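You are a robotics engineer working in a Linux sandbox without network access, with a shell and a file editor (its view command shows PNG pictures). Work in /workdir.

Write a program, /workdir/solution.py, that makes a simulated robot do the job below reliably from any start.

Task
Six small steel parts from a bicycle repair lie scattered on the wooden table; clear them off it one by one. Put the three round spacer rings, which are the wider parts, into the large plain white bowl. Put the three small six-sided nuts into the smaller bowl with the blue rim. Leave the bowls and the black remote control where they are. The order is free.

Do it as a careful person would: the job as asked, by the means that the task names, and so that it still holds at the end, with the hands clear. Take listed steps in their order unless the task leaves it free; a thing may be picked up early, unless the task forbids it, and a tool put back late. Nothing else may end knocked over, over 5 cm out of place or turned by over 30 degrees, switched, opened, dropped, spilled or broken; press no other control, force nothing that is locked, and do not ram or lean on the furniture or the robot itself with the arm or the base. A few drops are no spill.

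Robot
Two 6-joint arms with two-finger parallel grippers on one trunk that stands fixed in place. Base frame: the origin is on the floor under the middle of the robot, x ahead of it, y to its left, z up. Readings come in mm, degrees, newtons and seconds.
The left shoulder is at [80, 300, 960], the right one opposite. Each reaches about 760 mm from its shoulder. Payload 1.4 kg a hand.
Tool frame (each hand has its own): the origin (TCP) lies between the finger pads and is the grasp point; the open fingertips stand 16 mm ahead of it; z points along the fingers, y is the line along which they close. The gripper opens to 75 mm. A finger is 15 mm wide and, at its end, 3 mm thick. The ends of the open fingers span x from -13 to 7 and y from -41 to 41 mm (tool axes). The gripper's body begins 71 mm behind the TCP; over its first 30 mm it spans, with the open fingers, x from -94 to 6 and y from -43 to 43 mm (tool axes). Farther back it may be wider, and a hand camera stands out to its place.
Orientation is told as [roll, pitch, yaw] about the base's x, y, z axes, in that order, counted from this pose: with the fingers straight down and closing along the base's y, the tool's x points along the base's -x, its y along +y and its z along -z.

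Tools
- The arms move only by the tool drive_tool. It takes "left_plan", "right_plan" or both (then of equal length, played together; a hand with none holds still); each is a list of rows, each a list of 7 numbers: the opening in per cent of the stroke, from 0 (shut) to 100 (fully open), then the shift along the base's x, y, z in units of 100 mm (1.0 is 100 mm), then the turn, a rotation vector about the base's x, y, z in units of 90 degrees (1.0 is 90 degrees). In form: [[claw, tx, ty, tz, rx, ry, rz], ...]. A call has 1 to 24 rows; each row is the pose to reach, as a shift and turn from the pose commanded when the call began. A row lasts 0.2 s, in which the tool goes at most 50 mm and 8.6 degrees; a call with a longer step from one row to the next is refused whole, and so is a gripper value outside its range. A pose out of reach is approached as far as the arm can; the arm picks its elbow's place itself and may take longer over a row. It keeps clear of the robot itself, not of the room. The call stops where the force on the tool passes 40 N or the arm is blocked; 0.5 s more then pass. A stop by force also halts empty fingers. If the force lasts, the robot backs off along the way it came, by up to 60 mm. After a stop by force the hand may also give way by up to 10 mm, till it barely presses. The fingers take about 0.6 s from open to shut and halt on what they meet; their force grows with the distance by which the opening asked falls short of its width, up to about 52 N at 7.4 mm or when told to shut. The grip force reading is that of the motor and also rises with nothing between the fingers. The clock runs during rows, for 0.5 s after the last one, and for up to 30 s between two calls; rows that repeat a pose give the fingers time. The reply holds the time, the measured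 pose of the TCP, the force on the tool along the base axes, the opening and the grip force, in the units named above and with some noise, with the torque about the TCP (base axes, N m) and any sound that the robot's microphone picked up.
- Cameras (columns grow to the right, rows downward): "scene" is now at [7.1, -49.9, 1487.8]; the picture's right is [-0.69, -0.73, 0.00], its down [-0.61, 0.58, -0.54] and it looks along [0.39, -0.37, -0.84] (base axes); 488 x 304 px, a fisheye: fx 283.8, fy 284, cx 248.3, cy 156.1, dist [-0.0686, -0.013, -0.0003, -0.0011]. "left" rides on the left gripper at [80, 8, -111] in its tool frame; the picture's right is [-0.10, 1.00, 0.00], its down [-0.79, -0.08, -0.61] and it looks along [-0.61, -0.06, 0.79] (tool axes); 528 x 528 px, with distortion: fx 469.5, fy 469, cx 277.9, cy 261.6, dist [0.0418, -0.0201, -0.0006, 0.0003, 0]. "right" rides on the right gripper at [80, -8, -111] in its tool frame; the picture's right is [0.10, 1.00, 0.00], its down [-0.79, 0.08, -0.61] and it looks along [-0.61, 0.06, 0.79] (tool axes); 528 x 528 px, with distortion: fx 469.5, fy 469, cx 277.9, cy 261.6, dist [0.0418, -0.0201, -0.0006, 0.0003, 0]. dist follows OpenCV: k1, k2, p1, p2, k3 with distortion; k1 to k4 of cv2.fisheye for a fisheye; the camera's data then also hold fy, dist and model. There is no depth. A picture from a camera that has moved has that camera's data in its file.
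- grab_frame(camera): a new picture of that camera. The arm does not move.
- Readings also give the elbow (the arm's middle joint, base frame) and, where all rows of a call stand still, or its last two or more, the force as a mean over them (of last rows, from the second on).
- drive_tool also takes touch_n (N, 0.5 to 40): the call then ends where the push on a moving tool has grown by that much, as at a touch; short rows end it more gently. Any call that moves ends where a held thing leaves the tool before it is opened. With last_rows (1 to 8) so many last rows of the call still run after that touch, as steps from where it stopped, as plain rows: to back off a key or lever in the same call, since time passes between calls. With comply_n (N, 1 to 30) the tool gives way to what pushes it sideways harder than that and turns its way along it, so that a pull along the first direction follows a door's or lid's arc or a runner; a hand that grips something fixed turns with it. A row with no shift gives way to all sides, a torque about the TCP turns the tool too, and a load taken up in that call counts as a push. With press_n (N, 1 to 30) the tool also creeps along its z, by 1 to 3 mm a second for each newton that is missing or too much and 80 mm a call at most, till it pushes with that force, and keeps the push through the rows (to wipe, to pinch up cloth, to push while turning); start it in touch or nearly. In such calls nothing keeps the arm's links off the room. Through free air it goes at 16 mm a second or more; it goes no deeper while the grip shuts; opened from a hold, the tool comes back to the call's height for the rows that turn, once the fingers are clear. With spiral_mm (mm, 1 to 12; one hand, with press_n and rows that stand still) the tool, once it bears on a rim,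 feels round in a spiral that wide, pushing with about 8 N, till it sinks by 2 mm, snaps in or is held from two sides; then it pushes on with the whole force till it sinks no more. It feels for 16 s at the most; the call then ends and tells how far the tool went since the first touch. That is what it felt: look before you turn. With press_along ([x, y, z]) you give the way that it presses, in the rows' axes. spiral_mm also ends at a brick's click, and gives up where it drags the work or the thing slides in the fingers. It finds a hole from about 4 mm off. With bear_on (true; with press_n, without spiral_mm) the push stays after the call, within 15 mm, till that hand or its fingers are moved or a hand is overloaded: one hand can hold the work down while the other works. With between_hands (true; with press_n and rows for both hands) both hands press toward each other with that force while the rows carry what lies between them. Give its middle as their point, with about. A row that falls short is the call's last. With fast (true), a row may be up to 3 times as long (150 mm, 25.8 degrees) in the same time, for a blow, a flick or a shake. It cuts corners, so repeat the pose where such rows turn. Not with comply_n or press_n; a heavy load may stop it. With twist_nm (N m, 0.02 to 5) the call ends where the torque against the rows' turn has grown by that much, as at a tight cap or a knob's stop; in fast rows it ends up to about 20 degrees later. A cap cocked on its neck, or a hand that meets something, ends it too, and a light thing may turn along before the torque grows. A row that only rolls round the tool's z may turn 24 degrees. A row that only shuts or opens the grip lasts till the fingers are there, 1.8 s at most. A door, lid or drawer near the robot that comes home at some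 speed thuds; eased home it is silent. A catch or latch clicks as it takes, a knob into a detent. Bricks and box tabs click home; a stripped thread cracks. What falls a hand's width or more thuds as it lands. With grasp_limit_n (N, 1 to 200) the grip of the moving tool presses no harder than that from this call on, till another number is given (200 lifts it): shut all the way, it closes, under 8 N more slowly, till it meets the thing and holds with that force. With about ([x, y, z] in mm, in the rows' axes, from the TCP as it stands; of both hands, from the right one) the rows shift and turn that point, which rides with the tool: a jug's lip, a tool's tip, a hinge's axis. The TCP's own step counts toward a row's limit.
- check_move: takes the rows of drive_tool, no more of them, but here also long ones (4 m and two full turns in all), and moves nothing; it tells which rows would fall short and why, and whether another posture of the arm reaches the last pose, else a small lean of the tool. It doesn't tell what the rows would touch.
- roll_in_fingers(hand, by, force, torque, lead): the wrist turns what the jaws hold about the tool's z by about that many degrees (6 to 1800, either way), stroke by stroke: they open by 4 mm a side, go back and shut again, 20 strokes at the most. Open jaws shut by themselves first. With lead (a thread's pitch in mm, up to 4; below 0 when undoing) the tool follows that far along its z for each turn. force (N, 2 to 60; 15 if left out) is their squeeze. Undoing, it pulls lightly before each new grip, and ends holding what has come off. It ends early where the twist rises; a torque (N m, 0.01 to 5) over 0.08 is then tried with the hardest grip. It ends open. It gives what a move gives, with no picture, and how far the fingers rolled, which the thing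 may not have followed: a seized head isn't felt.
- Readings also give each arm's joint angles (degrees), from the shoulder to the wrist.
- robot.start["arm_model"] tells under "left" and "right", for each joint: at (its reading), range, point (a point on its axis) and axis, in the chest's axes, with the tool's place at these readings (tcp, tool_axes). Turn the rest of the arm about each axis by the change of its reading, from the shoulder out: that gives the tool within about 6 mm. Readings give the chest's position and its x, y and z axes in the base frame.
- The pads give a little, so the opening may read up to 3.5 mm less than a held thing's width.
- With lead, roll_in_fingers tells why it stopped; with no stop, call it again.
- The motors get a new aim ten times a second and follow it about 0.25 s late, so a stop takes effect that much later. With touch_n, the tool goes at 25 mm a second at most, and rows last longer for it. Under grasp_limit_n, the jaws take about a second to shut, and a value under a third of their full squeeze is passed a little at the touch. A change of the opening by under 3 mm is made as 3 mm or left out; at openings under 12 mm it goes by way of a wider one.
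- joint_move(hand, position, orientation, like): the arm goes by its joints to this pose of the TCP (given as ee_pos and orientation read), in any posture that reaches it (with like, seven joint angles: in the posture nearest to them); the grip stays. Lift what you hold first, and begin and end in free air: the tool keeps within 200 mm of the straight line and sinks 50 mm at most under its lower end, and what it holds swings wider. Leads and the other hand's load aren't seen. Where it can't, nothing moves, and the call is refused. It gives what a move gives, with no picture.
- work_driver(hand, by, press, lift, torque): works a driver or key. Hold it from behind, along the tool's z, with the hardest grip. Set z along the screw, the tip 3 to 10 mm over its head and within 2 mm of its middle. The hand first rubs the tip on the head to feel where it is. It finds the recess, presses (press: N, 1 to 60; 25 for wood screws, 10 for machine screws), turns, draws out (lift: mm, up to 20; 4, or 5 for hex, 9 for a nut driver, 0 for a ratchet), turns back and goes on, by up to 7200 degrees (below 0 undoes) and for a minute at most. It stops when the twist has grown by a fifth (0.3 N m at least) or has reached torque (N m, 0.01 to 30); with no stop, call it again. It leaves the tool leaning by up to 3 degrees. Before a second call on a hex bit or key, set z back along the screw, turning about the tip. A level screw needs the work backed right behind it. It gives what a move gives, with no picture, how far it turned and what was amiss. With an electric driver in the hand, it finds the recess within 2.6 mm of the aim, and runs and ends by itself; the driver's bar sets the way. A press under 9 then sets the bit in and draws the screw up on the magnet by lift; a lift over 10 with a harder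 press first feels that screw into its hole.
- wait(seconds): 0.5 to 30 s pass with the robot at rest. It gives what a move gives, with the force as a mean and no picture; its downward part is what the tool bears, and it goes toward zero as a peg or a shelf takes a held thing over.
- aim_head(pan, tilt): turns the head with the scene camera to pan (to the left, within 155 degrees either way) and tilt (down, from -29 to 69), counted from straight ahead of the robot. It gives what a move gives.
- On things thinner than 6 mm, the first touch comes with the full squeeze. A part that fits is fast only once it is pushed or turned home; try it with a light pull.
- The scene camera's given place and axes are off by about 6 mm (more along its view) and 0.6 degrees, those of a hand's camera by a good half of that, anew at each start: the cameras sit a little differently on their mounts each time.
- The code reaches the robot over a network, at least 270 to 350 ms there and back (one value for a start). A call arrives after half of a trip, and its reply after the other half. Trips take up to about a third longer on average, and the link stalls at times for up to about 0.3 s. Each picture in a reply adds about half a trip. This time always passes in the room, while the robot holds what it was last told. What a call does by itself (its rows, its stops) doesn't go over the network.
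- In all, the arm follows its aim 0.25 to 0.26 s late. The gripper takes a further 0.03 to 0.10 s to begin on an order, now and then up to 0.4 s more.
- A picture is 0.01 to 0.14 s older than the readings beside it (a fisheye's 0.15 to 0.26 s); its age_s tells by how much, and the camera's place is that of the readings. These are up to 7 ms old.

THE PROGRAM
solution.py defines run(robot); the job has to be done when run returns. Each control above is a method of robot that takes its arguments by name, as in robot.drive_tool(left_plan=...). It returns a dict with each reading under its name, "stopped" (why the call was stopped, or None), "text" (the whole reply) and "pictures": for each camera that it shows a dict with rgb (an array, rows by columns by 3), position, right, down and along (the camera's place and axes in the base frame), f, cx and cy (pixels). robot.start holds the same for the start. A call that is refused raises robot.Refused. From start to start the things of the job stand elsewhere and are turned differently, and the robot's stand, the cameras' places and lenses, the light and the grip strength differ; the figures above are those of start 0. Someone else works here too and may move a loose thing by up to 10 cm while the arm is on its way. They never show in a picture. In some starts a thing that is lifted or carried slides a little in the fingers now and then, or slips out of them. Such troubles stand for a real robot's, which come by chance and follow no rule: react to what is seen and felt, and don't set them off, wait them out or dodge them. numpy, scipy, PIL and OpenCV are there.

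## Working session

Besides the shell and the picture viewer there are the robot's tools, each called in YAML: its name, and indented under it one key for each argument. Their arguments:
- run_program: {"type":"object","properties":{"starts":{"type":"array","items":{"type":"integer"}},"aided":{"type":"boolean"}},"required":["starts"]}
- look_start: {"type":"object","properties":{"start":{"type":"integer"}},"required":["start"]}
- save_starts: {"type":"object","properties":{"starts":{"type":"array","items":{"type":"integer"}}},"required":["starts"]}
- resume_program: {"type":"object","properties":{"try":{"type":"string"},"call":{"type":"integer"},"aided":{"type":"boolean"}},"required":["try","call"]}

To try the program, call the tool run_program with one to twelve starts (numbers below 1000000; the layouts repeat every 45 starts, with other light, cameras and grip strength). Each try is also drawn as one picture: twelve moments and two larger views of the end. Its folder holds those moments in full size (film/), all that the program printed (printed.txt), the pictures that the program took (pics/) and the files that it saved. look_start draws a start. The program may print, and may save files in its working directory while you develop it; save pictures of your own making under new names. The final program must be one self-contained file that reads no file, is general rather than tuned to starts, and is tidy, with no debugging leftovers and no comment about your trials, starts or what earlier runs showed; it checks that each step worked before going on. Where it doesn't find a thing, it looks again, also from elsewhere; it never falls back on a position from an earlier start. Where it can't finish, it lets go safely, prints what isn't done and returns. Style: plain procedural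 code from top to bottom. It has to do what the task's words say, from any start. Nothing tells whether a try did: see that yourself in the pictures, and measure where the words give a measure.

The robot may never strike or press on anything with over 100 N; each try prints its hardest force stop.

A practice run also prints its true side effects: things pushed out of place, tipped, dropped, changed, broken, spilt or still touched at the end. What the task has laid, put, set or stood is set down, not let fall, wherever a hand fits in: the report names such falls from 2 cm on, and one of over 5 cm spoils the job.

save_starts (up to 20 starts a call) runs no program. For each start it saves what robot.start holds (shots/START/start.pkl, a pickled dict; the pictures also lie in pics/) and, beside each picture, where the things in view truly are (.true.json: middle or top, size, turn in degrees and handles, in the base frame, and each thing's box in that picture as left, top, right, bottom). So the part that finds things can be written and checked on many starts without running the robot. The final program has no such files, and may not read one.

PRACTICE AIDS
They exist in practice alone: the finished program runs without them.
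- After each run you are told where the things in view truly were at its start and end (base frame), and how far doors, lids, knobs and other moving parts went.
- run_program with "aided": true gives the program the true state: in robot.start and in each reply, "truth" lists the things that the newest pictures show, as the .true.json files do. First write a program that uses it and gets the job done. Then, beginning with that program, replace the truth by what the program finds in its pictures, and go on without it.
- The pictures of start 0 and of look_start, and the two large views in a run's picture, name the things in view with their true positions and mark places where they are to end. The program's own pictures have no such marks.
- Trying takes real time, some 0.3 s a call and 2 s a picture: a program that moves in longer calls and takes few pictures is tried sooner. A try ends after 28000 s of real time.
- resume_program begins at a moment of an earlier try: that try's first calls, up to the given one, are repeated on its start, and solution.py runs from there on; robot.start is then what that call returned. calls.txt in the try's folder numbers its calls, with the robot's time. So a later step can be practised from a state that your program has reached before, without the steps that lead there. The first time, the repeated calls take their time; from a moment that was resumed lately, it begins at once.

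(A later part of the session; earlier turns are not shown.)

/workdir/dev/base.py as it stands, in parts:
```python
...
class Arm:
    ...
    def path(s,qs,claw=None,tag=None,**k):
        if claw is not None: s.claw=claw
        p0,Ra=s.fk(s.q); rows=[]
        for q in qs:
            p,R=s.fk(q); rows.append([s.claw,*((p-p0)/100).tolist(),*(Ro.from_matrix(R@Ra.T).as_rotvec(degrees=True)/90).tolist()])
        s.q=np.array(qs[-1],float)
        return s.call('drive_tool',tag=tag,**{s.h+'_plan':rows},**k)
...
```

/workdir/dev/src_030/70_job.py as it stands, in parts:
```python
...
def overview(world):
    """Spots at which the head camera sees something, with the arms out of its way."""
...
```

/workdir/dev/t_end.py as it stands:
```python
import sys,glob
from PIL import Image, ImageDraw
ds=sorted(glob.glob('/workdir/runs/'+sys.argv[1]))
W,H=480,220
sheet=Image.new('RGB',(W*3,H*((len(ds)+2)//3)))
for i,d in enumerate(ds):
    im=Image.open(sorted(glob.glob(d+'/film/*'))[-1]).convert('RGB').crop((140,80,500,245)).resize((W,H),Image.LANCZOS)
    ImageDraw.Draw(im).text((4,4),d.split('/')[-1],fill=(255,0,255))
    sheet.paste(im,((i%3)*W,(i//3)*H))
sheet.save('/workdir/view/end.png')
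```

```bash
cd /workdir; rm -rf dev/src_030; cp -r dev/src dev/src_030; cat dev/src/*.py > solution.py; python3 -m py_compile solution.py && wc -l solution.py; awk 'length>120' solution.py; python3 -m pyflakes solution.py 2>&1 | head; grep -nE "open\(|pickle|truth|DEV|note\(|TODO|print\(" solution.py; python3 - <<'E'
import ast,re
src=open('/workdir/solution.py').read(); t=ast.parse(src)
names=[n.name for n in t.body if isinstance(n,ast.FunctionDef)]
for n in t.body:
    if isinstance(n,ast.Assign):
        names+=[x.id for tg in n.targets for x in ast.walk(tg) if isinstance(x,ast.Name)]
used={}
for x in ast.walk(t):
    if isinstance(x,ast.Name) and isinstance(x.ctx,ast.Load): used[x.id]=used.get(x.id,0)+1
print('unused top-level:',[n for n in names if n not in used])
for f in [n for n in t.body if isinstance(n,ast.FunctionDef)]:
    st={x.id for x in ast.walk(f) if isinstance(x,ast.Name) and isinstance(x.ctx,ast.Store)}|{a.arg for a in f.args.args}
    ld={x.id for x in ast.walk(f) if isinstance(x,ast.Name) and isinstance(x.ctx,ast.Load)}
    if st-ld-{'_'}: print(f.name,st-ld-{'_'})
keys={k.arg for x in ast.walk(t) if isinstance(x,ast.Call) and getattr(x.func,'id','')=='Record' for k in x.keywords}
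attrs={x.attr for x in ast.walk(t) if isinstance(x,ast.Attribute) and isinstance(x.ctx,ast.Load)}
print('unread fields:',keys-attrs)
E
```

```text
1127 solution.py
python3.13: No module named pyflakes
1098:            print(f"Not done: the {BOWL_FOR[kind]} was not found.")
1100:            print(f"Not done: of the {kind}s, {seen} still lie on the table and {unseen} could not be found.")
1102:            print(f"The {kind}s are in the {BOWL_FOR[kind]}.")
unused top-level: ['run']
unread fields: set()
```

run_program:
  starts: [3000,3001,3002,3003,3004,3005,3006,3007,3008,3009,3010,3011]

```text
start 3000: the program ran to its end; ended at 452 s after 231 calls; force stops 0; side effects: none; picture: runs/033_start3000/film.png
truly, at the start (base frame, mm): stem spacer middle [430.0, -41.0, 765.0], turned -24.0 degrees; cereal bowl middle [602.0, -82.0, 796.0], turned -179.0 degrees; stem spacer middle [465.0, -215.0, 765.0], turned -162.0 degrees; stem spacer middle [410.0, -331.0, 765.0], turned 174.0 degrees; axle nut middle [660.0, -462.0, 764.0], turned -121.0 degrees; prep bowl middle [642.0, -322.0, 786.0], turned -160.0 degrees; axle nut middle [428.0, -274.0, 764.0], turned -32.0 degrees; axle nut middle [437.0, -411.0, 764.0], turned -83.0 degrees
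truly, at the end (base frame, mm): stem spacer middle [600.0, -61.0, 777.0], turned -45.0 degrees; cereal bowl middle [602.0, -82.0, 796.0], turned -179.0 degrees; stem spacer middle [587.0, -98.0, 777.0], turned -156.0 degrees; prep bowl middle [642.0, -322.0, 786.0], turned -161.0 degrees
truly, parts that move: remote power button slides from 0 (shut) to 4 (open) mm: -0 at the start, -0 to -0 on the way, -0 at the end; remote channel button slides from 0 (shut) to 4 (open) mm: -0 at the start, -0 to -0 on the way, -0 at the end
The rings are in the white bowl.
The nuts are in the blue bowl.

start 3001: the program ran to its end; ended at 456 s after 238 calls; force stops 0; side effects: none; picture: runs/033_start3001/film.png
truly, at the start (base frame, mm): stem spacer middle [502.0, 215.0, 765.0], turned 2.0 degrees; cereal bowl middle [685.0, 184.0, 796.0], turned -65.0 degrees; stem spacer middle [525.0, 8.0, 765.0], turned 0.0 degrees; stem spacer middle [424.0, 38.0, 765.0], turned -11.0 degrees; prep bowl middle [726.0, -87.0, 786.0], turned -123.0 degrees; axle nut middle [421.0, -160.0, 764.0], turned 140.0 degrees; axle nut middle [447.0, -104.0, 764.0], turned -141.0 degrees
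truly, at the end (base frame, mm): stem spacer middle [685.0, 207.0, 777.0], turned 4.0 degrees; cereal bowl middle [685.0, 184.0, 796.0], turned -65.0 degrees; stem spacer middle [682.0, 168.0, 778.0], turned 4.0 degrees; axle nut middle [740.0, -86.0, 779.0], turned -71.0 degrees; prep bowl middle [726.0, -87.0, 786.0], turned -123.0 degrees
truly, parts that move: remote power button slides from 0 (shut) to 4 (open) mm: -0 at the start, -0 to -0 on the way, -0 at the end; remote channel button slides from 0 (shut) to 4 (open) mm: -0 at the start, -0 to -0 on the way, -0 at the end
The rings are in the white bowl.
The nuts are in the blue bowl.

start 3002: the program ran to its end; ended at 438 s after 226 calls; force stops 0; side effects: none; picture: runs/033_start3002/film.png
truly, at the start (base frame, mm): stem spacer middle [666.0, 246.0, 765.0], turned -48.0 degrees; cereal bowl middle [719.0, 128.0, 796.0], turned 91.0 degrees; stem spacer middle [452.0, 224.0, 765.0], turned 119.0 degrees; stem spacer middle [554.0, 10.0, 765.0], turned 122.0 degrees; axle nut middle [683.0, -159.0, 764.0], turned -10.0 degrees; prep bowl middle [641.0, -70.0, 786.0], turned 180.0 degrees; axle nut middle [552.0, -116.0, 764.0], turned 161.0 degrees
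truly, at the end (base frame, mm): stem spacer middle [720.0, 130.0, 782.0], turned -41.0 degrees; cereal bowl middle [719.0, 128.0, 796.0], turned 91.0 degrees; axle nut middle [633.0, -71.0, 779.0], turned -39.0 degrees; prep bowl middle [641.0, -70.0, 786.0], turned 180.0 degrees; axle nut middle [656.0, -70.0, 771.0], turned 78.0 degrees
truly, parts that move: remote power button slides from 0 (shut) to 4 (open) mm: -0 at the start, -0 to -0 on the way, -0 at the end; remote channel button slides from 0 (shut) to 4 (open) mm: -0 at the start, -0 to -0 on the way, -0 at the end
The rings are in the white bowl.
The nuts are in the blue bowl.

start 3003: the program ran to its end; ended at 500 s after 275 calls; force stops 0; side effects: none; picture: runs/033_start3003/film.png
truly, at the start (base frame, mm): stem spacer middle [478.0, 271.0, 765.0], turned 1.0 degrees; cereal bowl middle [704.0, 259.0, 796.0], turned 98.0 degrees; stem spacer middle [479.0, 104.0, 765.0], turned 120.0 degrees; stem spacer middle [499.0, 29.0, 765.0], turned 73.0 degrees; axle nut middle [627.0, -175.0, 764.0], turned -92.0 degrees; prep bowl middle [645.0, -47.0, 786.0], turned -44.0 degrees; axle nut middle [533.0, -20.0, 764.0], turned 4.0 degrees; axle nut middle [455.0, -21.0, 764.0], turned 25.0 degrees
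truly, at the end (base frame, mm): cereal bowl middle [704.0, 259.0, 796.0], turned 98.0 degrees; stem spacer middle [695.0, 259.0, 782.0], turned 103.0 degrees; axle nut middle [657.0, -47.0, 779.0], turned -43.0 degrees; prep bowl middle [645.0, -47.0, 786.0], turned -43.0 degrees; axle nut middle [635.0, -58.0, 771.0], turned -110.0 degrees; axle nut middle [656.0, -38.0, 771.0], turned 8.0 degrees
truly, parts that move: remote power button slides from 0 (shut) to 4 (open) mm: -0 at the start, -0 to -0 on the way, -0 at the end; remote channel button slides from 0 (shut) to 4 (open) mm: -0 at the start, -0 to -0 on the way, -0 at the end
The rings are in the white bowl.
The nuts are in the blue bowl.

start 3004: the program ran to its end; ended at 450 s after 237 calls; force stops 0; side effects: none; picture: runs/033_start3004/film.png
truly, at the start (base frame, mm): stem spacer middle [622.0, 229.0, 765.0], turned 8.0 degrees; cereal bowl middle [699.0, 65.0, 796.0], turned -84.0 degrees; stem spacer middle [440.0, -4.0, 765.0], turned -145.0 degrees; stem spacer middle [534.0, 79.0, 765.0], turned 82.0 degrees; axle nut middle [647.0, -267.0, 764.0], turned -156.0 degrees; prep bowl middle [680.0, -161.0, 786.0], turned 3.0 degrees; axle nut middle [504.0, -62.0, 764.0], turned -117.0 degrees; axle nut middle [527.0, -273.0, 764.0], turned 57.0 degrees
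truly, at the end (base frame, mm): stem spacer middle [688.0, 73.0, 778.0], turned -13.0 degrees; cereal bowl middle [699.0, 65.0, 796.0], turned -84.0 degrees; stem spacer middle [724.0, 69.0, 782.0], turned 100.0 degrees; axle nut middle [681.0, -161.0, 779.0], turned -137.0 degrees; prep bowl middle [680.0, -161.0, 786.0], turned 3.0 degrees
truly, parts that move: remote channel button slides from 0 (shut) to 4 (open) mm: -0 at the start, -0 to -0 on the way, -0 at the end; remote power button slides from 0 (shut) to 4 (open) mm: -0 at the start, -0 to -0 on the way, -0 at the end
The rings are in the white bowl.
The nuts are in the blue bowl.

start 3005: the program ran to its end; ended at 469 s after 239 calls; force stops 0; side effects: none; picture: runs/033_start3005/film.png
truly, at the start (base frame, mm): stem spacer middle [537.0, 361.0, 765.0], turned 118.0 degrees; cereal bowl middle [607.0, 202.0, 796.0], turned 179.0 degrees; stem spacer middle [445.0, 212.0, 765.0], turned -145.0 degrees; stem spacer middle [455.0, 95.0, 765.0], turned 123.0 degrees; axle nut middle [610.0, -152.0, 764.0], turned 30.0 degrees; prep bowl middle [646.0, -17.0, 786.0], turned 89.0 degrees; axle nut middle [565.0, 88.0, 764.0], turned -62.0 degrees; axle nut middle [506.0, -3.0, 764.0], turned -144.0 degrees
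truly, at the end (base frame, mm): stem spacer middle [595.0, 189.0, 778.0], turned 112.0 degrees; cereal bowl middle [607.0, 202.0, 796.0], turned 179.0 degrees; axle nut middle [657.0, 1.0, 787.0], turned 61.0 degrees; prep bowl middle [644.0, -14.0, 786.0], turned 95.0 degrees; axle nut middle [657.0, 2.0, 778.0], turned -38.0 degrees; axle nut middle [654.0, -11.0, 771.0], turned -145.0 degrees
truly, parts that move: remote channel button slides from 0 (shut) to 4 (open) mm: -0 at the start, -0 to -0 on the way, -0 at the end; remote power button slides from 0 (shut) to 4 (open) mm: -0 at the start, -0 to -0 on the way, -0 at the end
The rings are in the white bowl.
The nuts are in the blue bowl.

start 3006: the program ran to its end; ended at 418 s after 226 calls; force stops 0; side effects: none; picture: runs/033_start3006/film.png
truly, at the start (base frame, mm): stem spacer middle [304.0, 287.0, 765.0], turned 175.0 degrees; cereal bowl middle [548.0, 59.0, 796.0], turned -67.0 degrees; stem spacer middle [355.0, 159.0, 765.0], turned 64.0 degrees; stem spacer middle [351.0, -41.0, 765.0], turned 76.0 degrees; axle nut middle [434.0, -304.0, 764.0], turned 88.0 degrees; prep bowl middle [464.0, -190.0, 786.0], turned -22.0 degrees; axle nut middle [267.0, -218.0, 764.0], turned -96.0 degrees; axle nut middle [315.0, -328.0, 764.0], turned 128.0 degrees
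truly, at the end (base frame, mm): stem spacer middle [566.0, 58.0, 772.0], turned 154.0 degrees; cereal bowl middle [548.0, 59.0, 796.0], turned -67.0 degrees; stem spacer middle [535.0, 42.0, 777.0], turned 76.0 degrees; stem spacer middle [533.0, 73.0, 772.0], turned 94.0 degrees; axle nut middle [455.0, -204.0, 771.0], turned 108.0 degrees; prep bowl middle [464.0, -190.0, 786.0], turned -22.0 degrees; axle nut middle [475.0, -190.0, 771.0], turned -140.0 degrees; axle nut middle [457.0, -180.0, 775.0], turned 179.0 degrees
truly, parts that move: remote channel button slides from 0 (shut) to 4 (open) mm: -0 at the start, -0 to -0 on the way, -0 at the end; remote power button slides from 0 (shut) to 4 (open) mm: -0 at the start, -0 to -0 on the way, -0 at the end
The rings are in the white bowl.
The nuts are in the blue bowl.

start 3007: the program ran to its end; ended at 497 s after 262 calls; force stops 0; side effects: none; picture: runs/033_start3007/film.png
truly, at the start (base frame, mm): stem spacer middle [459.0, 317.0, 765.0], turned 23.0 degrees; cereal bowl middle [552.0, 134.0, 796.0], turned 120.0 degrees; stem spacer middle [407.0, 168.0, 765.0], turned -55.0 degrees; stem spacer middle [410.0, 53.0, 765.0], turned -125.0 degrees; axle nut middle [537.0, -208.0, 764.0], turned 11.0 degrees; prep bowl middle [517.0, -119.0, 786.0], turned -102.0 degrees; axle nut middle [292.0, -215.0, 764.0], turned -136.0 degrees; axle nut middle [291.0, -265.0, 764.0], turned 65.0 degrees
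truly, at the end (base frame, mm): stem spacer middle [537.0, 117.0, 777.0], turned 8.0 degrees; cereal bowl middle [552.0, 134.0, 796.0], turned 120.0 degrees; stem spacer middle [541.0, 145.0, 772.0], turned -52.0 degrees; stem spacer middle [569.0, 130.0, 772.0], turned -112.0 degrees; axle nut middle [517.0, -131.0, 775.0], turned 90.0 degrees; prep bowl middle [517.0, -119.0, 786.0], turned -102.0 degrees; axle nut middle [506.0, -109.0, 771.0], turned 144.0 degrees; axle nut middle [527.0, -116.0, 771.0], turned 27.0 degrees
truly, parts that move: remote power button slides from 0 (shut) to 4 (open) mm: -0 at the start, -0 to -0 on the way, -0 at the end; remote channel button slides from 0 (shut) to 4 (open) mm: -0 at the start, -0 to -0 on the way, -0 at the end
The rings are in the white bowl.
The nuts are in the blue bowl.

start 3008: the program ran to its end; ended at 428 s after 232 calls; force stops 0; side effects: none; picture: runs/033_start3008/film.png
truly, at the start (base frame, mm): stem spacer middle [556.0, 93.0, 765.0], turned -16.0 degrees; cereal bowl middle [601.0, -124.0, 796.0], turned -122.0 degrees; stem spacer middle [430.0, -44.0, 765.0], turned -154.0 degrees; stem spacer middle [538.0, -265.0, 765.0], turned 73.0 degrees; axle nut middle [552.0, -532.0, 764.0], turned 97.0 degrees; prep bowl middle [706.0, -373.0, 786.0], turned -125.0 degrees; axle nut middle [484.0, -371.0, 764.0], turned -117.0 degrees; axle nut middle [420.0, -400.0, 764.0], turned 51.0 degrees
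truly, at the end (base frame, mm): stem spacer middle [598.0, -141.0, 777.0], turned -49.0 degrees; cereal bowl middle [601.0, -124.0, 796.0], turned -122.0 degrees; stem spacer middle [619.0, -121.0, 772.0], turned -171.0 degrees; stem spacer middle [587.0, -106.0, 772.0], turned 90.0 degrees; prep bowl middle [706.0, -373.0, 786.0], turned -125.0 degrees
truly, parts that move: remote channel button slides from 0 (shut) to 4 (open) mm: -0 at the start, -0 to -0 on the way, -0 at the end; remote power button slides from 0 (shut) to 4 (open) mm: -0 at the start, -0 to -0 on the way, -0 at the end
The rings are in the white bowl.
The nuts are in the blue bowl.

start 3009: the program ran to its end; ended at 418 s after 226 calls; force stops 0; side effects: none; picture: runs/033_start3009/film.png
truly, at the start (base frame, mm): stem spacer middle [349.0, 210.0, 765.0], turned -62.0 degrees; cereal bowl middle [580.0, 26.0, 796.0], turned -96.0 degrees; stem spacer middle [414.0, 136.0, 765.0], turned -18.0 degrees; stem spacer middle [457.0, -165.0, 765.0], turned 12.0 degrees; axle nut middle [491.0, -259.0, 764.0], turned -116.0 degrees; prep bowl middle [578.0, -162.0, 786.0], turned 149.0 degrees; axle nut middle [440.0, -13.0, 764.0], turned 19.0 degrees
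truly, at the end (base frame, mm): stem spacer middle [596.0, 23.0, 772.0], turned -86.0 degrees; cereal bowl middle [580.0, 26.0, 796.0], turned -96.0 degrees; stem spacer middle [566.0, 40.0, 772.0], turned -28.0 degrees; stem spacer middle [578.0, 3.0, 778.0], turned 16.0 degrees; prep bowl middle [578.0, -162.0, 786.0], turned 149.0 degrees; axle nut middle [586.0, -162.0, 771.0], turned -3.0 degrees; axle nut middle [580.0, -179.0, 775.0], turned 46.0 degrees
truly, parts that move: remote power button slides from 0 (shut) to 4 (open) mm: -0 at the start, -0 to -0 on the way, -0 at the end; remote channel button slides from 0 (shut) to 4 (open) mm: -0 at the start, -0 to -0 on the way, -0 at the end
The rings are in the white bowl.
The nuts are in the blue bowl.

start 3010: the program ran to its end; ended at 408 s after 213 calls; force stops 0; side effects: none; picture: runs/033_start3010/film.png
truly, at the start (base frame, mm): stem spacer middle [517.0, 136.0, 765.0], turned -15.0 degrees; cereal bowl middle [480.0, -26.0, 796.0], turned -10.0 degrees; stem spacer middle [290.0, 195.0, 765.0], turned -22.0 degrees; stem spacer middle [339.0, -177.0, 765.0], turned 78.0 degrees; axle nut middle [527.0, -179.0, 764.0], turned -111.0 degrees; prep bowl middle [438.0, -212.0, 786.0], turned -9.0 degrees; axle nut middle [344.0, -227.0, 764.0], turned -130.0 degrees; axle nut middle [264.0, -261.0, 764.0], turned 121.0 degrees
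truly, at the end (base frame, mm): stem spacer middle [465.0, -42.0, 777.0], turned -37.0 degrees; cereal bowl middle [480.0, -26.0, 796.0], turned -10.0 degrees; stem spacer middle [494.0, -26.0, 772.0], turned -68.0 degrees; stem spacer middle [467.0, -12.0, 772.0], turned 108.0 degrees; axle nut middle [420.0, -217.0, 776.0], turned -70.0 degrees; prep bowl middle [438.0, -212.0, 786.0], turned -9.0 degrees; axle nut middle [429.0, -203.0, 771.0], turned -129.0 degrees; axle nut middle [449.0, -210.0, 771.0], turned 45.0 degrees
truly, parts that move: remote power button slides from 0 (shut) to 4 (open) mm: -0 at the start, -0 to -0 on the way, -0 at the end; remote channel button slides from 0 (shut) to 4 (open) mm: -0 at the start, -0 to -0 on the way, -0 at the end
The rings are in the white bowl.
The nuts are in the blue bowl.

start 3011: the program ran to its end; ended at 429 s after 223 calls; force stops 0; side effects: none; picture: runs/033_start3011/film.png
truly, at the start (base frame, mm): stem spacer middle [339.0, 121.0, 765.0], turned 144.0 degrees; cereal bowl middle [514.0, 6.0, 796.0], turned -69.0 degrees; stem spacer middle [317.0, 13.0, 765.0], turned -74.0 degrees; stem spacer middle [340.0, -137.0, 765.0], turned 137.0 degrees; axle nut middle [414.0, -193.0, 764.0], turned 85.0 degrees; prep bowl middle [532.0, -166.0, 786.0], turned 92.0 degrees; axle nut middle [428.0, -266.0, 764.0], turned -163.0 degrees; axle nut middle [273.0, -313.0, 764.0], turned -24.0 degrees
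truly, at the end (base frame, mm): stem spacer middle [500.0, 18.0, 772.0], turned 147.0 degrees; cereal bowl middle [514.0, 6.0, 796.0], turned -69.0 degrees; stem spacer middle [530.0, 5.0, 772.0], turned -60.0 degrees; stem spacer middle [498.0, -7.0, 779.0], turned 140.0 degrees; axle nut middle [537.0, -150.0, 775.0], turned 154.0 degrees; prep bowl middle [532.0, -166.0, 786.0], turned 92.0 degrees; axle nut middle [527.0, -177.0, 771.0], turned -134.0 degrees; axle nut middle [545.0, -168.0, 771.0], turned 47.0 degrees
truly, parts that move: remote channel button slides from 0 (shut) to 4 (open) mm: -0 at the start, -0 to -0 on the way, -0 at the end; remote power button slides from 0 (shut) to 4 (open) mm: -0 at the start, -0 to -0 on the way, -0 at the end
The rings are in the white bowl.
The nuts are in the blue bowl.
```

```bash
cd /workdir/dev; cmp ../solution.py ../runs/033_start3000/solution.py && echo same; ls ../runs/033_start3000 ; ls ../runs/033_start3000/pics | tail -16; tail -3 ../runs/033_start3000/calls.txt; cat ../runs/033_start3000/pics/$(ls ../runs/033_start3000/pics | grep json | tail -1) | head -c 600; python3 t_end.py "033_*"
```

```text
same
calls.txt
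film
film.png
pics
printed.txt
solution.py
232_right.json
232_right.png
239_right.json
239_right.png
243_right.json
243_right.png
256_scene.json
256_scene.png
259_right.json
259_right.png
262_right.json
262_right.png
266_left.json
266_left.png
269_left.json
269_left.png
229 449.1 s wait
230 449.5 s grab_frame
231 452.1 s joint_move
{"position": [476.9, -4.6, 947.4], "right": [0.9002, 0.4333, 0.0426], "down": [-0.0383, -0.0186, 0.9991], "along": [0.4337, -0.901, -0.0001], "f": 469.5, "cx": 277.9, "cy": 261.6, "fy": 469.0, "dist": [0.0418, -0.0201, -0.0006, 0.0003, 0], "model": "radial", "age_s": 0.066}
```

View /workdir/view/end.png

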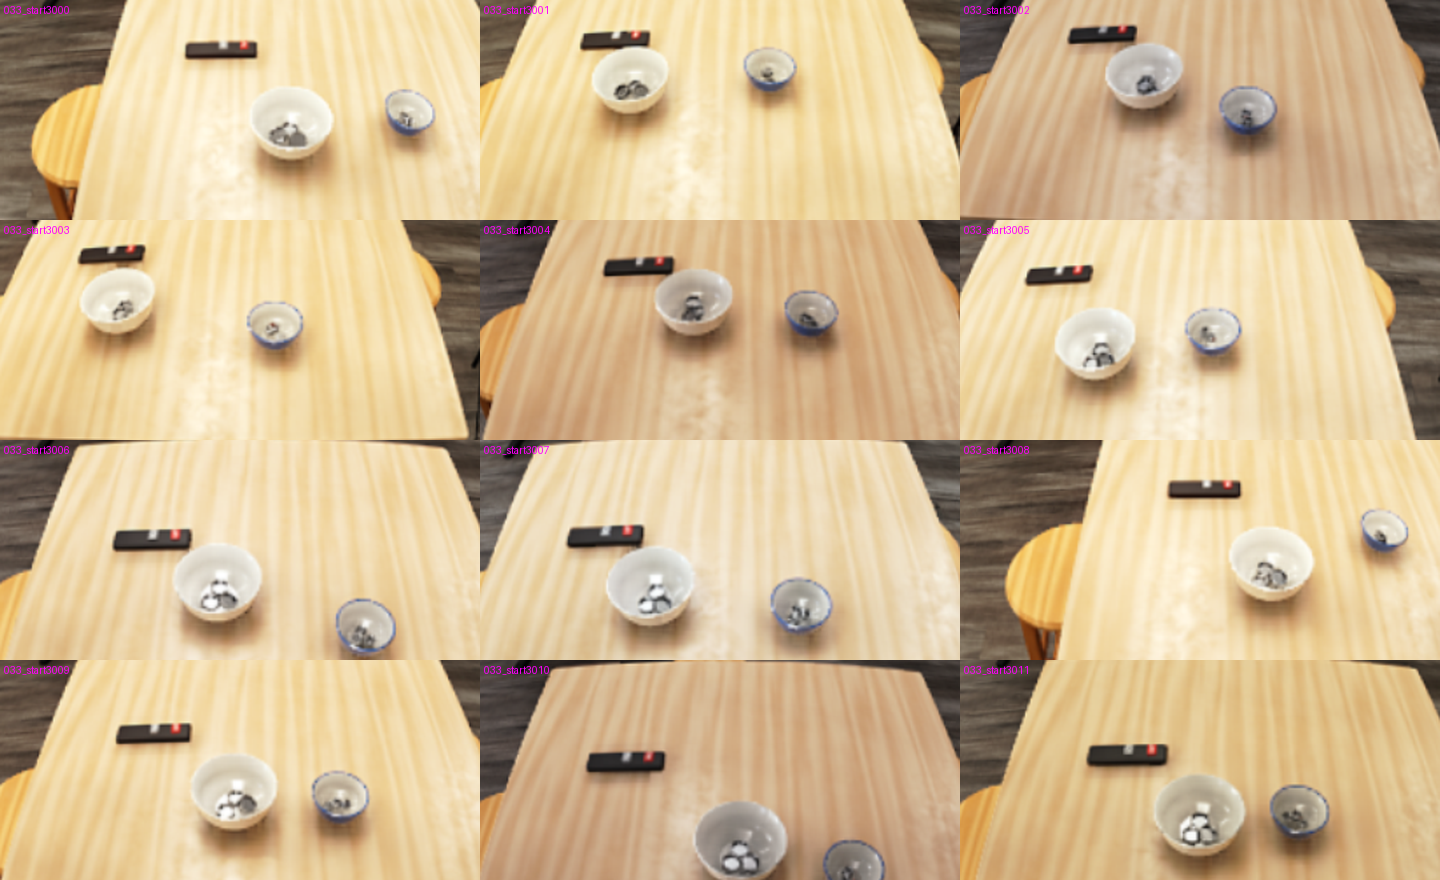

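```bash
cd /workdir/dev; cat > t_bowls.py <<'E'
"""Crops of the hand pictures taken after the last overview."""
import sys,glob,os
from PIL import Image, ImageDraw
ds=sorted(glob.glob('/workdir/runs/'+sys.argv[1]))
S=190
sheet=Image.new('RGB',(S*8,S*((len(ds)+1)//2)))
for i,d in enumerate(ds):
    fs=sorted(glob.glob(d+'/pics/*.png'),key=lambda f:int(os.path.basename(f).split('_')[0]))
    last=max(k for k,f in enumerate(fs) if 'scene' in f)
    for j,f in enumerate(fs[last+1:][-4:]):
        im=Image.open(f).convert('RGB').crop((278-115,0,278+115,230)).rotate(180).resize((S,S),Image.LANCZOS)
        ImageDraw.Draw(im).text((3,3),d[-4:]+' '+os.path.basename(f)[:-4],fill=(255,0,255))
        sheet.paste(im,(((i%2)*4+j)*S,(i//2)*S))
sheet.save('/workdir/view/bowls.png')
E
python3 t_bowls.py "033_*"
```

```text
(no output)
```

View /workdir/view/bowls.png

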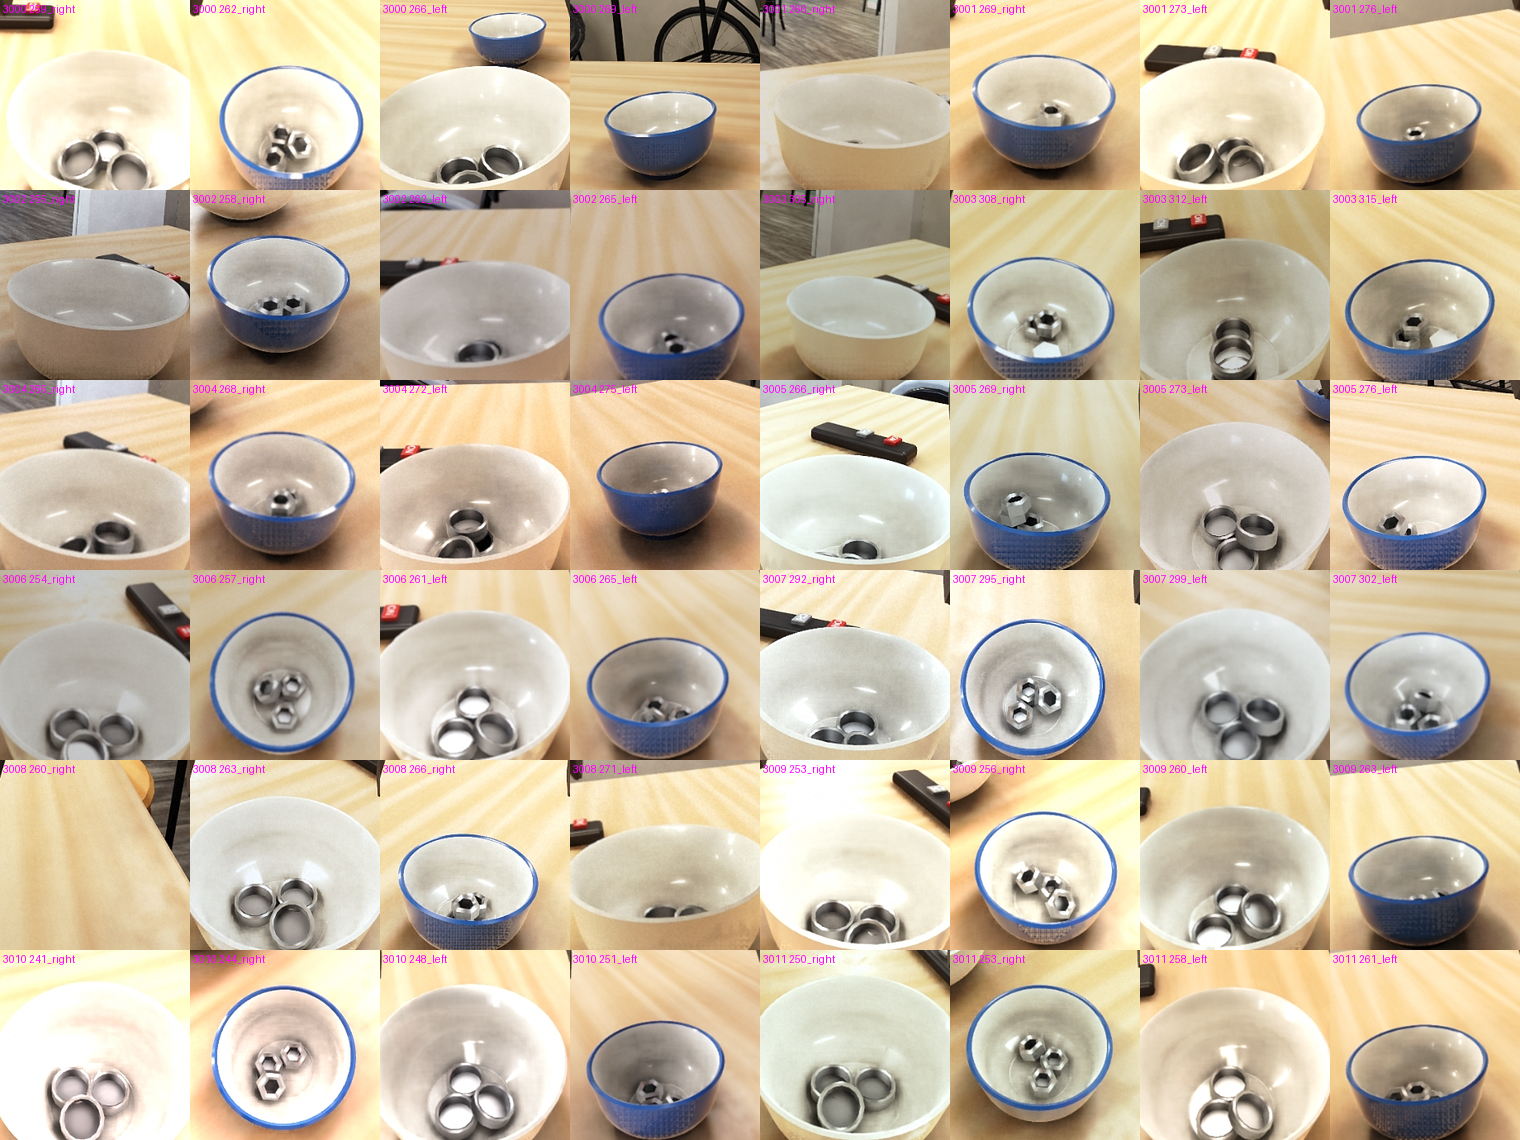

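run_program:
  starts: [3012,3013,3014,3015,3016,3017,3018,3019,3020,3021,3022,3023]

```text
start 3012: the program ran to its end; ended at 409 s after 216 calls; force stops 0; side effects: none; picture: runs/034_start3012/film.png
truly, at the start (base frame, mm): stem spacer middle [457.0, 347.0, 765.0], turned 149.0 degrees; cereal bowl middle [545.0, 116.0, 796.0], turned -88.0 degrees; stem spacer middle [393.0, 177.0, 765.0], turned 152.0 degrees; stem spacer middle [428.0, 91.0, 765.0], turned 152.0 degrees; axle nut middle [448.0, -78.0, 764.0], turned -88.0 degrees; prep bowl middle [585.0, -54.0, 786.0], turned 178.0 degrees; axle nut middle [384.0, -100.0, 764.0], turned -78.0 degrees; axle nut middle [471.0, 0.0, 764.0], turned 146.0 degrees
truly, at the end (base frame, mm): stem spacer middle [528.0, 101.0, 777.0], turned 124.0 degrees; cereal bowl middle [545.0, 116.0, 796.0], turned -88.0 degrees; stem spacer middle [563.0, 114.0, 772.0], turned 161.0 degrees; stem spacer middle [533.0, 131.0, 772.0], turned 109.0 degrees; axle nut middle [581.0, -38.0, 771.0], turned -94.0 degrees; prep bowl middle [585.0, -54.0, 786.0], turned 179.0 degrees; axle nut middle [596.0, -52.0, 771.0], turned -89.0 degrees; axle nut middle [574.0, -52.0, 776.0], turned 136.0 degrees
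truly, parts that move: remote channel button slides from 0 (shut) to 4 (open) mm: -0 at the start, -0 to -0 on the way, -0 at the end; remote power button slides from 0 (shut) to 4 (open) mm: -0 at the start, -0 to -0 on the way, -0 at the end
The rings are in the white bowl.
The nuts are in the blue bowl.

start 3013: the program ran to its end; ended at 432 s after 227 calls; force stops 0; side effects: none; picture: runs/034_start3013/film.png
truly, at the start (base frame, mm): stem spacer middle [471.0, 242.0, 765.0], turned 101.0 degrees; cereal bowl middle [619.0, 36.0, 796.0], turned -172.0 degrees; stem spacer middle [328.0, -11.0, 765.0], turned 141.0 degrees; stem spacer middle [403.0, -83.0, 765.0], turned 154.0 degrees; axle nut middle [439.0, -248.0, 764.0], turned 5.0 degrees; prep bowl middle [525.0, -175.0, 786.0], turned 91.0 degrees; axle nut middle [308.0, -143.0, 764.0], turned 74.0 degrees; axle nut middle [337.0, -265.0, 764.0], turned 92.0 degrees
truly, at the end (base frame, mm): stem spacer middle [616.0, 20.0, 782.0], turned 91.0 degrees; cereal bowl middle [619.0, 36.0, 796.0], turned -172.0 degrees; axle nut middle [514.0, -186.0, 771.0], turned -10.0 degrees; prep bowl middle [525.0, -175.0, 786.0], turned 91.0 degrees; axle nut middle [535.0, -175.0, 771.0], turned 45.0 degrees
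truly, parts that move: remote channel button slides from 0 (shut) to 4 (open) mm: -0 at the start, -0 to -0 on the way, -0 at the end; remote power button slides from 0 (shut) to 4 (open) mm: -0 at the start, -0 to -0 on the way, -0 at the end
The rings are in the white bowl.
The nuts are in the blue bowl.

start 3014: the program ran to its end; ended at 553 s after 297 calls; force stops 0; side effects: none; picture: runs/034_start3014/film.png
truly, at the start (base frame, mm): stem spacer middle [516.0, 498.0, 765.0], turned 95.0 degrees; cereal bowl middle [661.0, 330.0, 796.0], turned 102.0 degrees; stem spacer middle [352.0, 382.0, 765.0], turned 67.0 degrees; stem spacer middle [373.0, 158.0, 765.0], turned 25.0 degrees; prep bowl middle [624.0, 95.0, 786.0], turned 14.0 degrees; axle nut middle [452.0, -160.0, 764.0], turned 62.0 degrees
truly, at the end (base frame, mm): stem spacer middle [658.0, 315.0, 778.0], turned 66.0 degrees; cereal bowl middle [661.0, 330.0, 796.0], turned 102.0 degrees; stem spacer middle [654.0, 348.0, 777.0], turned 67.0 degrees; axle nut middle [607.0, 97.0, 771.0], turned 144.0 degrees; prep bowl middle [624.0, 95.0, 786.0], turned 14.0 degrees; axle nut middle [630.0, 96.0, 771.0], turned -105.0 degrees; axle nut middle [630.0, 78.0, 775.0], turned 56.0 degrees
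truly, parts that move: remote channel button slides from 0 (shut) to 4 (open) mm: -0 at the start, -0 to -0 on the way, -0 at the end; remote power button slides from 0 (shut) to 4 (open) mm: -0 at the start, -0 to -0 on the way, -0 at the end
The rings are in the white bowl.
The nuts are in the blue bowl.

start 3015: the program ran to its end; ended at 428 s after 223 calls; force stops 0; side effects: none; picture: runs/034_start3015/film.png
truly, at the start (base frame, mm): stem spacer middle [458.0, 4.0, 765.0], turned 144.0 degrees; cereal bowl middle [608.0, -57.0, 796.0], turned -115.0 degrees; stem spacer middle [411.0, -120.0, 765.0], turned 38.0 degrees; stem spacer middle [574.0, -218.0, 765.0], turned -35.0 degrees; axle nut middle [520.0, -226.0, 764.0], turned -85.0 degrees; prep bowl middle [718.0, -260.0, 786.0], turned 22.0 degrees; axle nut middle [581.0, -307.0, 764.0], turned -122.0 degrees
truly, at the end (base frame, mm): stem spacer middle [600.0, -42.0, 778.0], turned 148.0 degrees; cereal bowl middle [608.0, -57.0, 796.0], turned -115.0 degrees; stem spacer middle [600.0, -74.0, 772.0], turned -6.0 degrees; prep bowl middle [718.0, -260.0, 786.0], turned 22.0 degrees; axle nut middle [726.0, -255.0, 783.0], turned -161.0 degrees
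truly, parts that move: remote power button slides from 0 (shut) to 4 (open) mm: -0 at the start, -0 to -0 on the way, -0 at the end; remote channel button slides from 0 (shut) to 4 (open) mm: -0 at the start, -0 to -0 on the way, -0 at the end
The rings are in the white bowl.
The nuts are in the blue bowl.

start 3016: the program ran to its end; ended at 668 s after 409 calls; force stops 0; side effects: spacer was dropped, not set down; stem spacer was let fall 14 cm into its place; picture: runs/034_start3016/film.png
truly, at the start (base frame, mm): stem spacer middle [498.0, 211.0, 765.0], turned -26.0 degrees; cereal bowl middle [673.0, 3.0, 796.0], turned -74.0 degrees; stem spacer middle [510.0, -80.0, 765.0], turned 74.0 degrees; stem spacer middle [429.0, -181.0, 765.0], turned -81.0 degrees; prep bowl middle [570.0, -233.0, 786.0], turned 0.0 degrees; axle nut middle [485.0, -142.0, 764.0], turned -7.0 degrees
truly, at the end (base frame, mm): stem spacer middle [599.0, 21.0, 765.0], turned 95.0 degrees; cereal bowl middle [673.0, 3.0, 796.0], turned -73.0 degrees; stem spacer middle [660.0, 0.0, 777.0], turned 103.0 degrees; stem spacer middle [684.0, 16.0, 772.0], turned -77.0 degrees; axle nut middle [567.0, -238.0, 776.0], turned -124.0 degrees; prep bowl middle [570.0, -233.0, 786.0], turned 0.0 degrees; axle nut middle [581.0, -232.0, 771.0], turned -15.0 degrees; axle nut middle [570.0, -216.0, 775.0], turned -76.0 degrees
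truly, parts that move: remote channel button slides from 0 (shut) to 4 (open) mm: -0 at the start, -0 to -0 on the way, -0 at the end; remote power button slides from 0 (shut) to 4 (open) mm: -0 at the start, -0 to -0 on the way, -0 at the end
Not done: of the rings, 0 still lie on the table and 1 could not be found.
The nuts are in the blue bowl.

start 3017: the program ran to its end; ended at 489 s after 262 calls; force stops 0; side effects: none; picture: runs/034_start3017/film.png
truly, at the start (base frame, mm): stem spacer middle [470.0, 382.0, 765.0], turned -123.0 degrees; cereal bowl middle [582.0, 203.0, 796.0], turned -58.0 degrees; stem spacer middle [365.0, 322.0, 765.0], turned -137.0 degrees; stem spacer middle [388.0, 139.0, 765.0], turned 120.0 degrees; axle nut middle [553.0, -78.0, 764.0], turned -99.0 degrees; prep bowl middle [583.0, 19.0, 786.0], turned -93.0 degrees; axle nut middle [445.0, -1.0, 764.0], turned -155.0 degrees; axle nut middle [541.0, -187.0, 764.0], turned 65.0 degrees
truly, at the end (base frame, mm): stem spacer middle [574.0, 182.0, 777.0], turned -136.0 degrees; cereal bowl middle [582.0, 203.0, 796.0], turned -58.0 degrees; stem spacer middle [598.0, 203.0, 772.0], turned -148.0 degrees; stem spacer middle [564.0, 215.0, 772.0], turned 136.0 degrees; axle nut middle [582.0, 17.0, 779.0], turned -117.0 degrees; prep bowl middle [583.0, 19.0, 786.0], turned -93.0 degrees; axle nut middle [594.0, 15.0, 771.0], turned -126.0 degrees; axle nut middle [582.0, 33.0, 771.0], turned 45.0 degrees
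truly, parts that move: remote power button slides from 0 (shut) to 4 (open) mm: -0 at the start, -0 to -0 on the way, -0 at the end; remote channel button slides from 0 (shut) to 4 (open) mm: -0 at the start, -0 to -0 on the way, -0 at the end
The rings are in the white bowl.
The nuts are in the blue bowl.

start 3018: the program ran to its end; ended at 436 s after 227 calls; force stops 0; side effects: axle nut was let fall 2 cm into its place; axle nut was let fall 3 cm into its place; picture: runs/034_start3018/film.png
truly, at the start (base frame, mm): stem spacer middle [565.0, 102.0, 765.0], turned 127.0 degrees; cereal bowl middle [695.0, 36.0, 796.0], turned -88.0 degrees; stem spacer middle [495.0, -48.0, 765.0], turned 144.0 degrees; stem spacer middle [509.0, -105.0, 765.0], turned 95.0 degrees; prep bowl middle [809.0, -145.0, 786.0], turned -139.0 degrees; axle nut middle [632.0, -203.0, 764.0], turned 144.0 degrees; axle nut middle [504.0, -292.0, 764.0], turned 115.0 degrees
truly, at the end (base frame, mm): stem spacer middle [695.0, 35.0, 782.0], turned 131.0 degrees; cereal bowl middle [694.0, 36.0, 796.0], turned -87.0 degrees; prep bowl middle [808.0, -145.0, 786.0], turned -137.0 degrees
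truly, parts that move: remote power button slides from 0 (shut) to 4 (open) mm: -0 at the start, -0 to -0 on the way, -0 at the end; remote channel button slides from 0 (shut) to 4 (open) mm: -0 at the start, -0 to -0 on the way, -0 at the end
The rings are in the white bowl.
The nuts are in the blue bowl.

start 3019: the program ran to its end; ended at 797 s after 481 calls; force stops 0; side effects: none; picture: runs/034_start3019/film.png
truly, at the start (base frame, mm): stem spacer middle [445.0, 349.0, 765.0], turned 153.0 degrees; cereal bowl middle [601.0, 224.0, 796.0], turned 158.0 degrees; stem spacer middle [441.0, 224.0, 765.0], turned 177.0 degrees; stem spacer middle [450.0, 135.0, 765.0], turned -136.0 degrees; axle nut middle [659.0, -85.0, 764.0], turned -67.0 degrees; prep bowl middle [609.0, 38.0, 786.0], turned -107.0 degrees; axle nut middle [473.0, -38.0, 764.0], turned 66.0 degrees; axle nut middle [608.0, -103.0, 764.0], turned 101.0 degrees
truly, at the end (base frame, mm): stem spacer middle [620.0, 223.0, 772.0], turned 140.0 degrees; cereal bowl middle [601.0, 224.0, 796.0], turned 158.0 degrees; stem spacer middle [594.0, 243.0, 772.0], turned -177.0 degrees; stem spacer middle [588.0, 211.0, 772.0], turned -134.0 degrees; axle nut middle [617.0, 49.0, 771.0], turned -45.0 degrees; prep bowl middle [609.0, 38.0, 786.0], turned -107.0 degrees; axle nut middle [614.0, 22.0, 771.0], turned 40.0 degrees; axle nut middle [598.0, -36.0, 764.0], turned 116.0 degrees
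truly, parts that move: remote power button slides from 0 (shut) to 4 (open) mm: -0 at the start, -0 to -0 on the way, -0 at the end; remote channel button slides from 0 (shut) to 4 (open) mm: -0 at the start, -0 to -0 on the way, -0 at the end
The rings are in the white bowl.
Not done: of the nuts, 0 still lie on the table and 1 could not be found.

start 3020: the program ran to its end; ended at 415 s after 214 calls; force stops 0; side effects: stem spacer was let fall 3 cm into its place; stem spacer was let fall 3 cm into its place; stem spacer was let fall 3 cm into its place; picture: runs/034_start3020/film.png
truly, at the start (base frame, mm): stem spacer middle [652.0, 143.0, 765.0], turned -151.0 degrees; cereal bowl middle [705.0, -43.0, 796.0], turned -52.0 degrees; stem spacer middle [555.0, -114.0, 765.0], turned 40.0 degrees; stem spacer middle [476.0, -65.0, 765.0], turned -128.0 degrees; prep bowl middle [673.0, -273.0, 786.0], turned 24.0 degrees; axle nut middle [494.0, -282.0, 764.0], turned -138.0 degrees; axle nut middle [535.0, -266.0, 764.0], turned 30.0 degrees
truly, at the end (base frame, mm): stem spacer middle [708.0, -30.0, 782.0], turned 167.0 degrees; cereal bowl middle [705.0, -42.0, 796.0], turned -51.0 degrees; prep bowl middle [673.0, -273.0, 786.0], turned 24.0 degrees
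truly, parts that move: remote power button slides from 0 (shut) to 4 (open) mm: -0 at the start, -0 to -0 on the way, -0 at the end; remote channel button slides from 0 (shut) to 4 (open) mm: -0 at the start, -0 to -0 on the way, -0 at the end
The rings are in the white bowl.
The nuts are in the blue bowl.

start 3021: the program ran to its end; ended at 422 s after 213 calls; force stops 0; side effects: none; picture: runs/034_start3021/film.png
truly, at the start (base frame, mm): stem spacer middle [558.0, 172.0, 765.0], turned -71.0 degrees; cereal bowl middle [498.0, -36.0, 796.0], turned -77.0 degrees; stem spacer middle [343.0, 77.0, 765.0], turned 8.0 degrees; stem spacer middle [308.0, -76.0, 765.0], turned 9.0 degrees; axle nut middle [321.0, -155.0, 764.0], turned 120.0 degrees; prep bowl middle [515.0, -201.0, 786.0], turned 2.0 degrees; axle nut middle [370.0, -158.0, 764.0], turned 139.0 degrees; axle nut middle [429.0, -302.0, 764.0], turned -30.0 degrees
truly, at the end (base frame, mm): stem spacer middle [483.0, -52.0, 777.0], turned -116.0 degrees; cereal bowl middle [498.0, -36.0, 796.0], turned -77.0 degrees; stem spacer middle [483.0, -22.0, 772.0], turned -31.0 degrees; stem spacer middle [516.0, -34.0, 772.0], turned -6.0 degrees; axle nut middle [525.0, -200.0, 771.0], turned 104.0 degrees; prep bowl middle [515.0, -201.0, 786.0], turned 2.0 degrees; axle nut middle [513.0, -186.0, 775.0], turned 96.0 degrees
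truly, parts that move: remote power button slides from 0 (shut) to 4 (open) mm: -0 at the start, -0 to -0 on the way, -0 at the end; remote channel button slides from 0 (shut) to 4 (open) mm: -0 at the start, -0 to -0 on the way, -0 at the end
The rings are in the white bowl.
The nuts are in the blue bowl.

start 3022: the program ran to its end; ended at 538 s after 283 calls; force stops 0; side effects: none; picture: runs/034_start3022/film.png
truly, at the start (base frame, mm): stem spacer middle [580.0, 170.0, 765.0], turned -38.0 degrees; cereal bowl middle [653.0, -77.0, 796.0], turned 172.0 degrees; stem spacer middle [483.0, -107.0, 765.0], turned -59.0 degrees; stem spacer middle [506.0, -166.0, 765.0], turned -124.0 degrees; axle nut middle [651.0, -346.0, 764.0], turned 31.0 degrees; prep bowl middle [614.0, -237.0, 786.0], turned 99.0 degrees; axle nut middle [459.0, -158.0, 764.0], turned -88.0 degrees; axle nut middle [470.0, -381.0, 764.0], turned 99.0 degrees
truly, at the end (base frame, mm): stem spacer middle [656.0, -73.0, 782.0], turned -55.0 degrees; cereal bowl middle [652.0, -76.0, 796.0], turned 174.0 degrees; axle nut middle [614.0, -250.0, 775.0], turned 25.0 degrees; prep bowl middle [614.0, -237.0, 786.0], turned 99.0 degrees; axle nut middle [625.0, -235.0, 771.0], turned -89.0 degrees; axle nut middle [609.0, -221.0, 771.0], turned 79.0 degrees
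truly, parts that move: remote channel button slides from 0 (shut) to 4 (open) mm: -0 at the start, -0 to -0 on the way, -0 at the end; remote power button slides from 0 (shut) to 4 (open) mm: -0 at the start, -0 to -0 on the way, -0 at the end
The rings are in the white bowl.
The nuts are in the blue bowl.

start 3023: the program ran to its end; ended at 481 s after 261 calls; force stops 0; side effects: none; picture: runs/034_start3023/film.png
truly, at the start (base frame, mm): stem spacer middle [350.0, 254.0, 765.0], turned 55.0 degrees; cereal bowl middle [442.0, -66.0, 796.0], turned 97.0 degrees; stem spacer middle [260.0, 33.0, 765.0], turned -139.0 degrees; stem spacer middle [248.0, -108.0, 765.0], turned 73.0 degrees; axle nut middle [499.0, -232.0, 764.0], turned 177.0 degrees; prep bowl middle [386.0, -249.0, 786.0], turned 76.0 degrees; axle nut middle [329.0, -138.0, 764.0], turned -33.0 degrees
truly, at the end (base frame, mm): stem spacer middle [429.0, -85.0, 777.0], turned 7.0 degrees; cereal bowl middle [442.0, -66.0, 796.0], turned 97.0 degrees; stem spacer middle [424.0, -56.0, 772.0], turned -93.0 degrees; stem spacer middle [453.0, -63.0, 772.0], turned 85.0 degrees; axle nut middle [376.0, -258.0, 771.0], turned 163.0 degrees; prep bowl middle [386.0, -249.0, 786.0], turned 76.0 degrees; axle nut middle [389.0, -234.0, 776.0], turned -41.0 degrees; axle nut middle [400.0, -247.0, 771.0], turned -138.0 degrees
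truly, parts that move: remote channel button slides from 0 (shut) to 4 (open) mm: -0 at the start, -0 to -0 on the way, -0 at the end; remote power button slides from 0 (shut) to 4 (open) mm: -0 at the start, -0 to -0 on the way, -0 at the end
The rings are in the white bowl.
The nuts are in the blue bowl.
```

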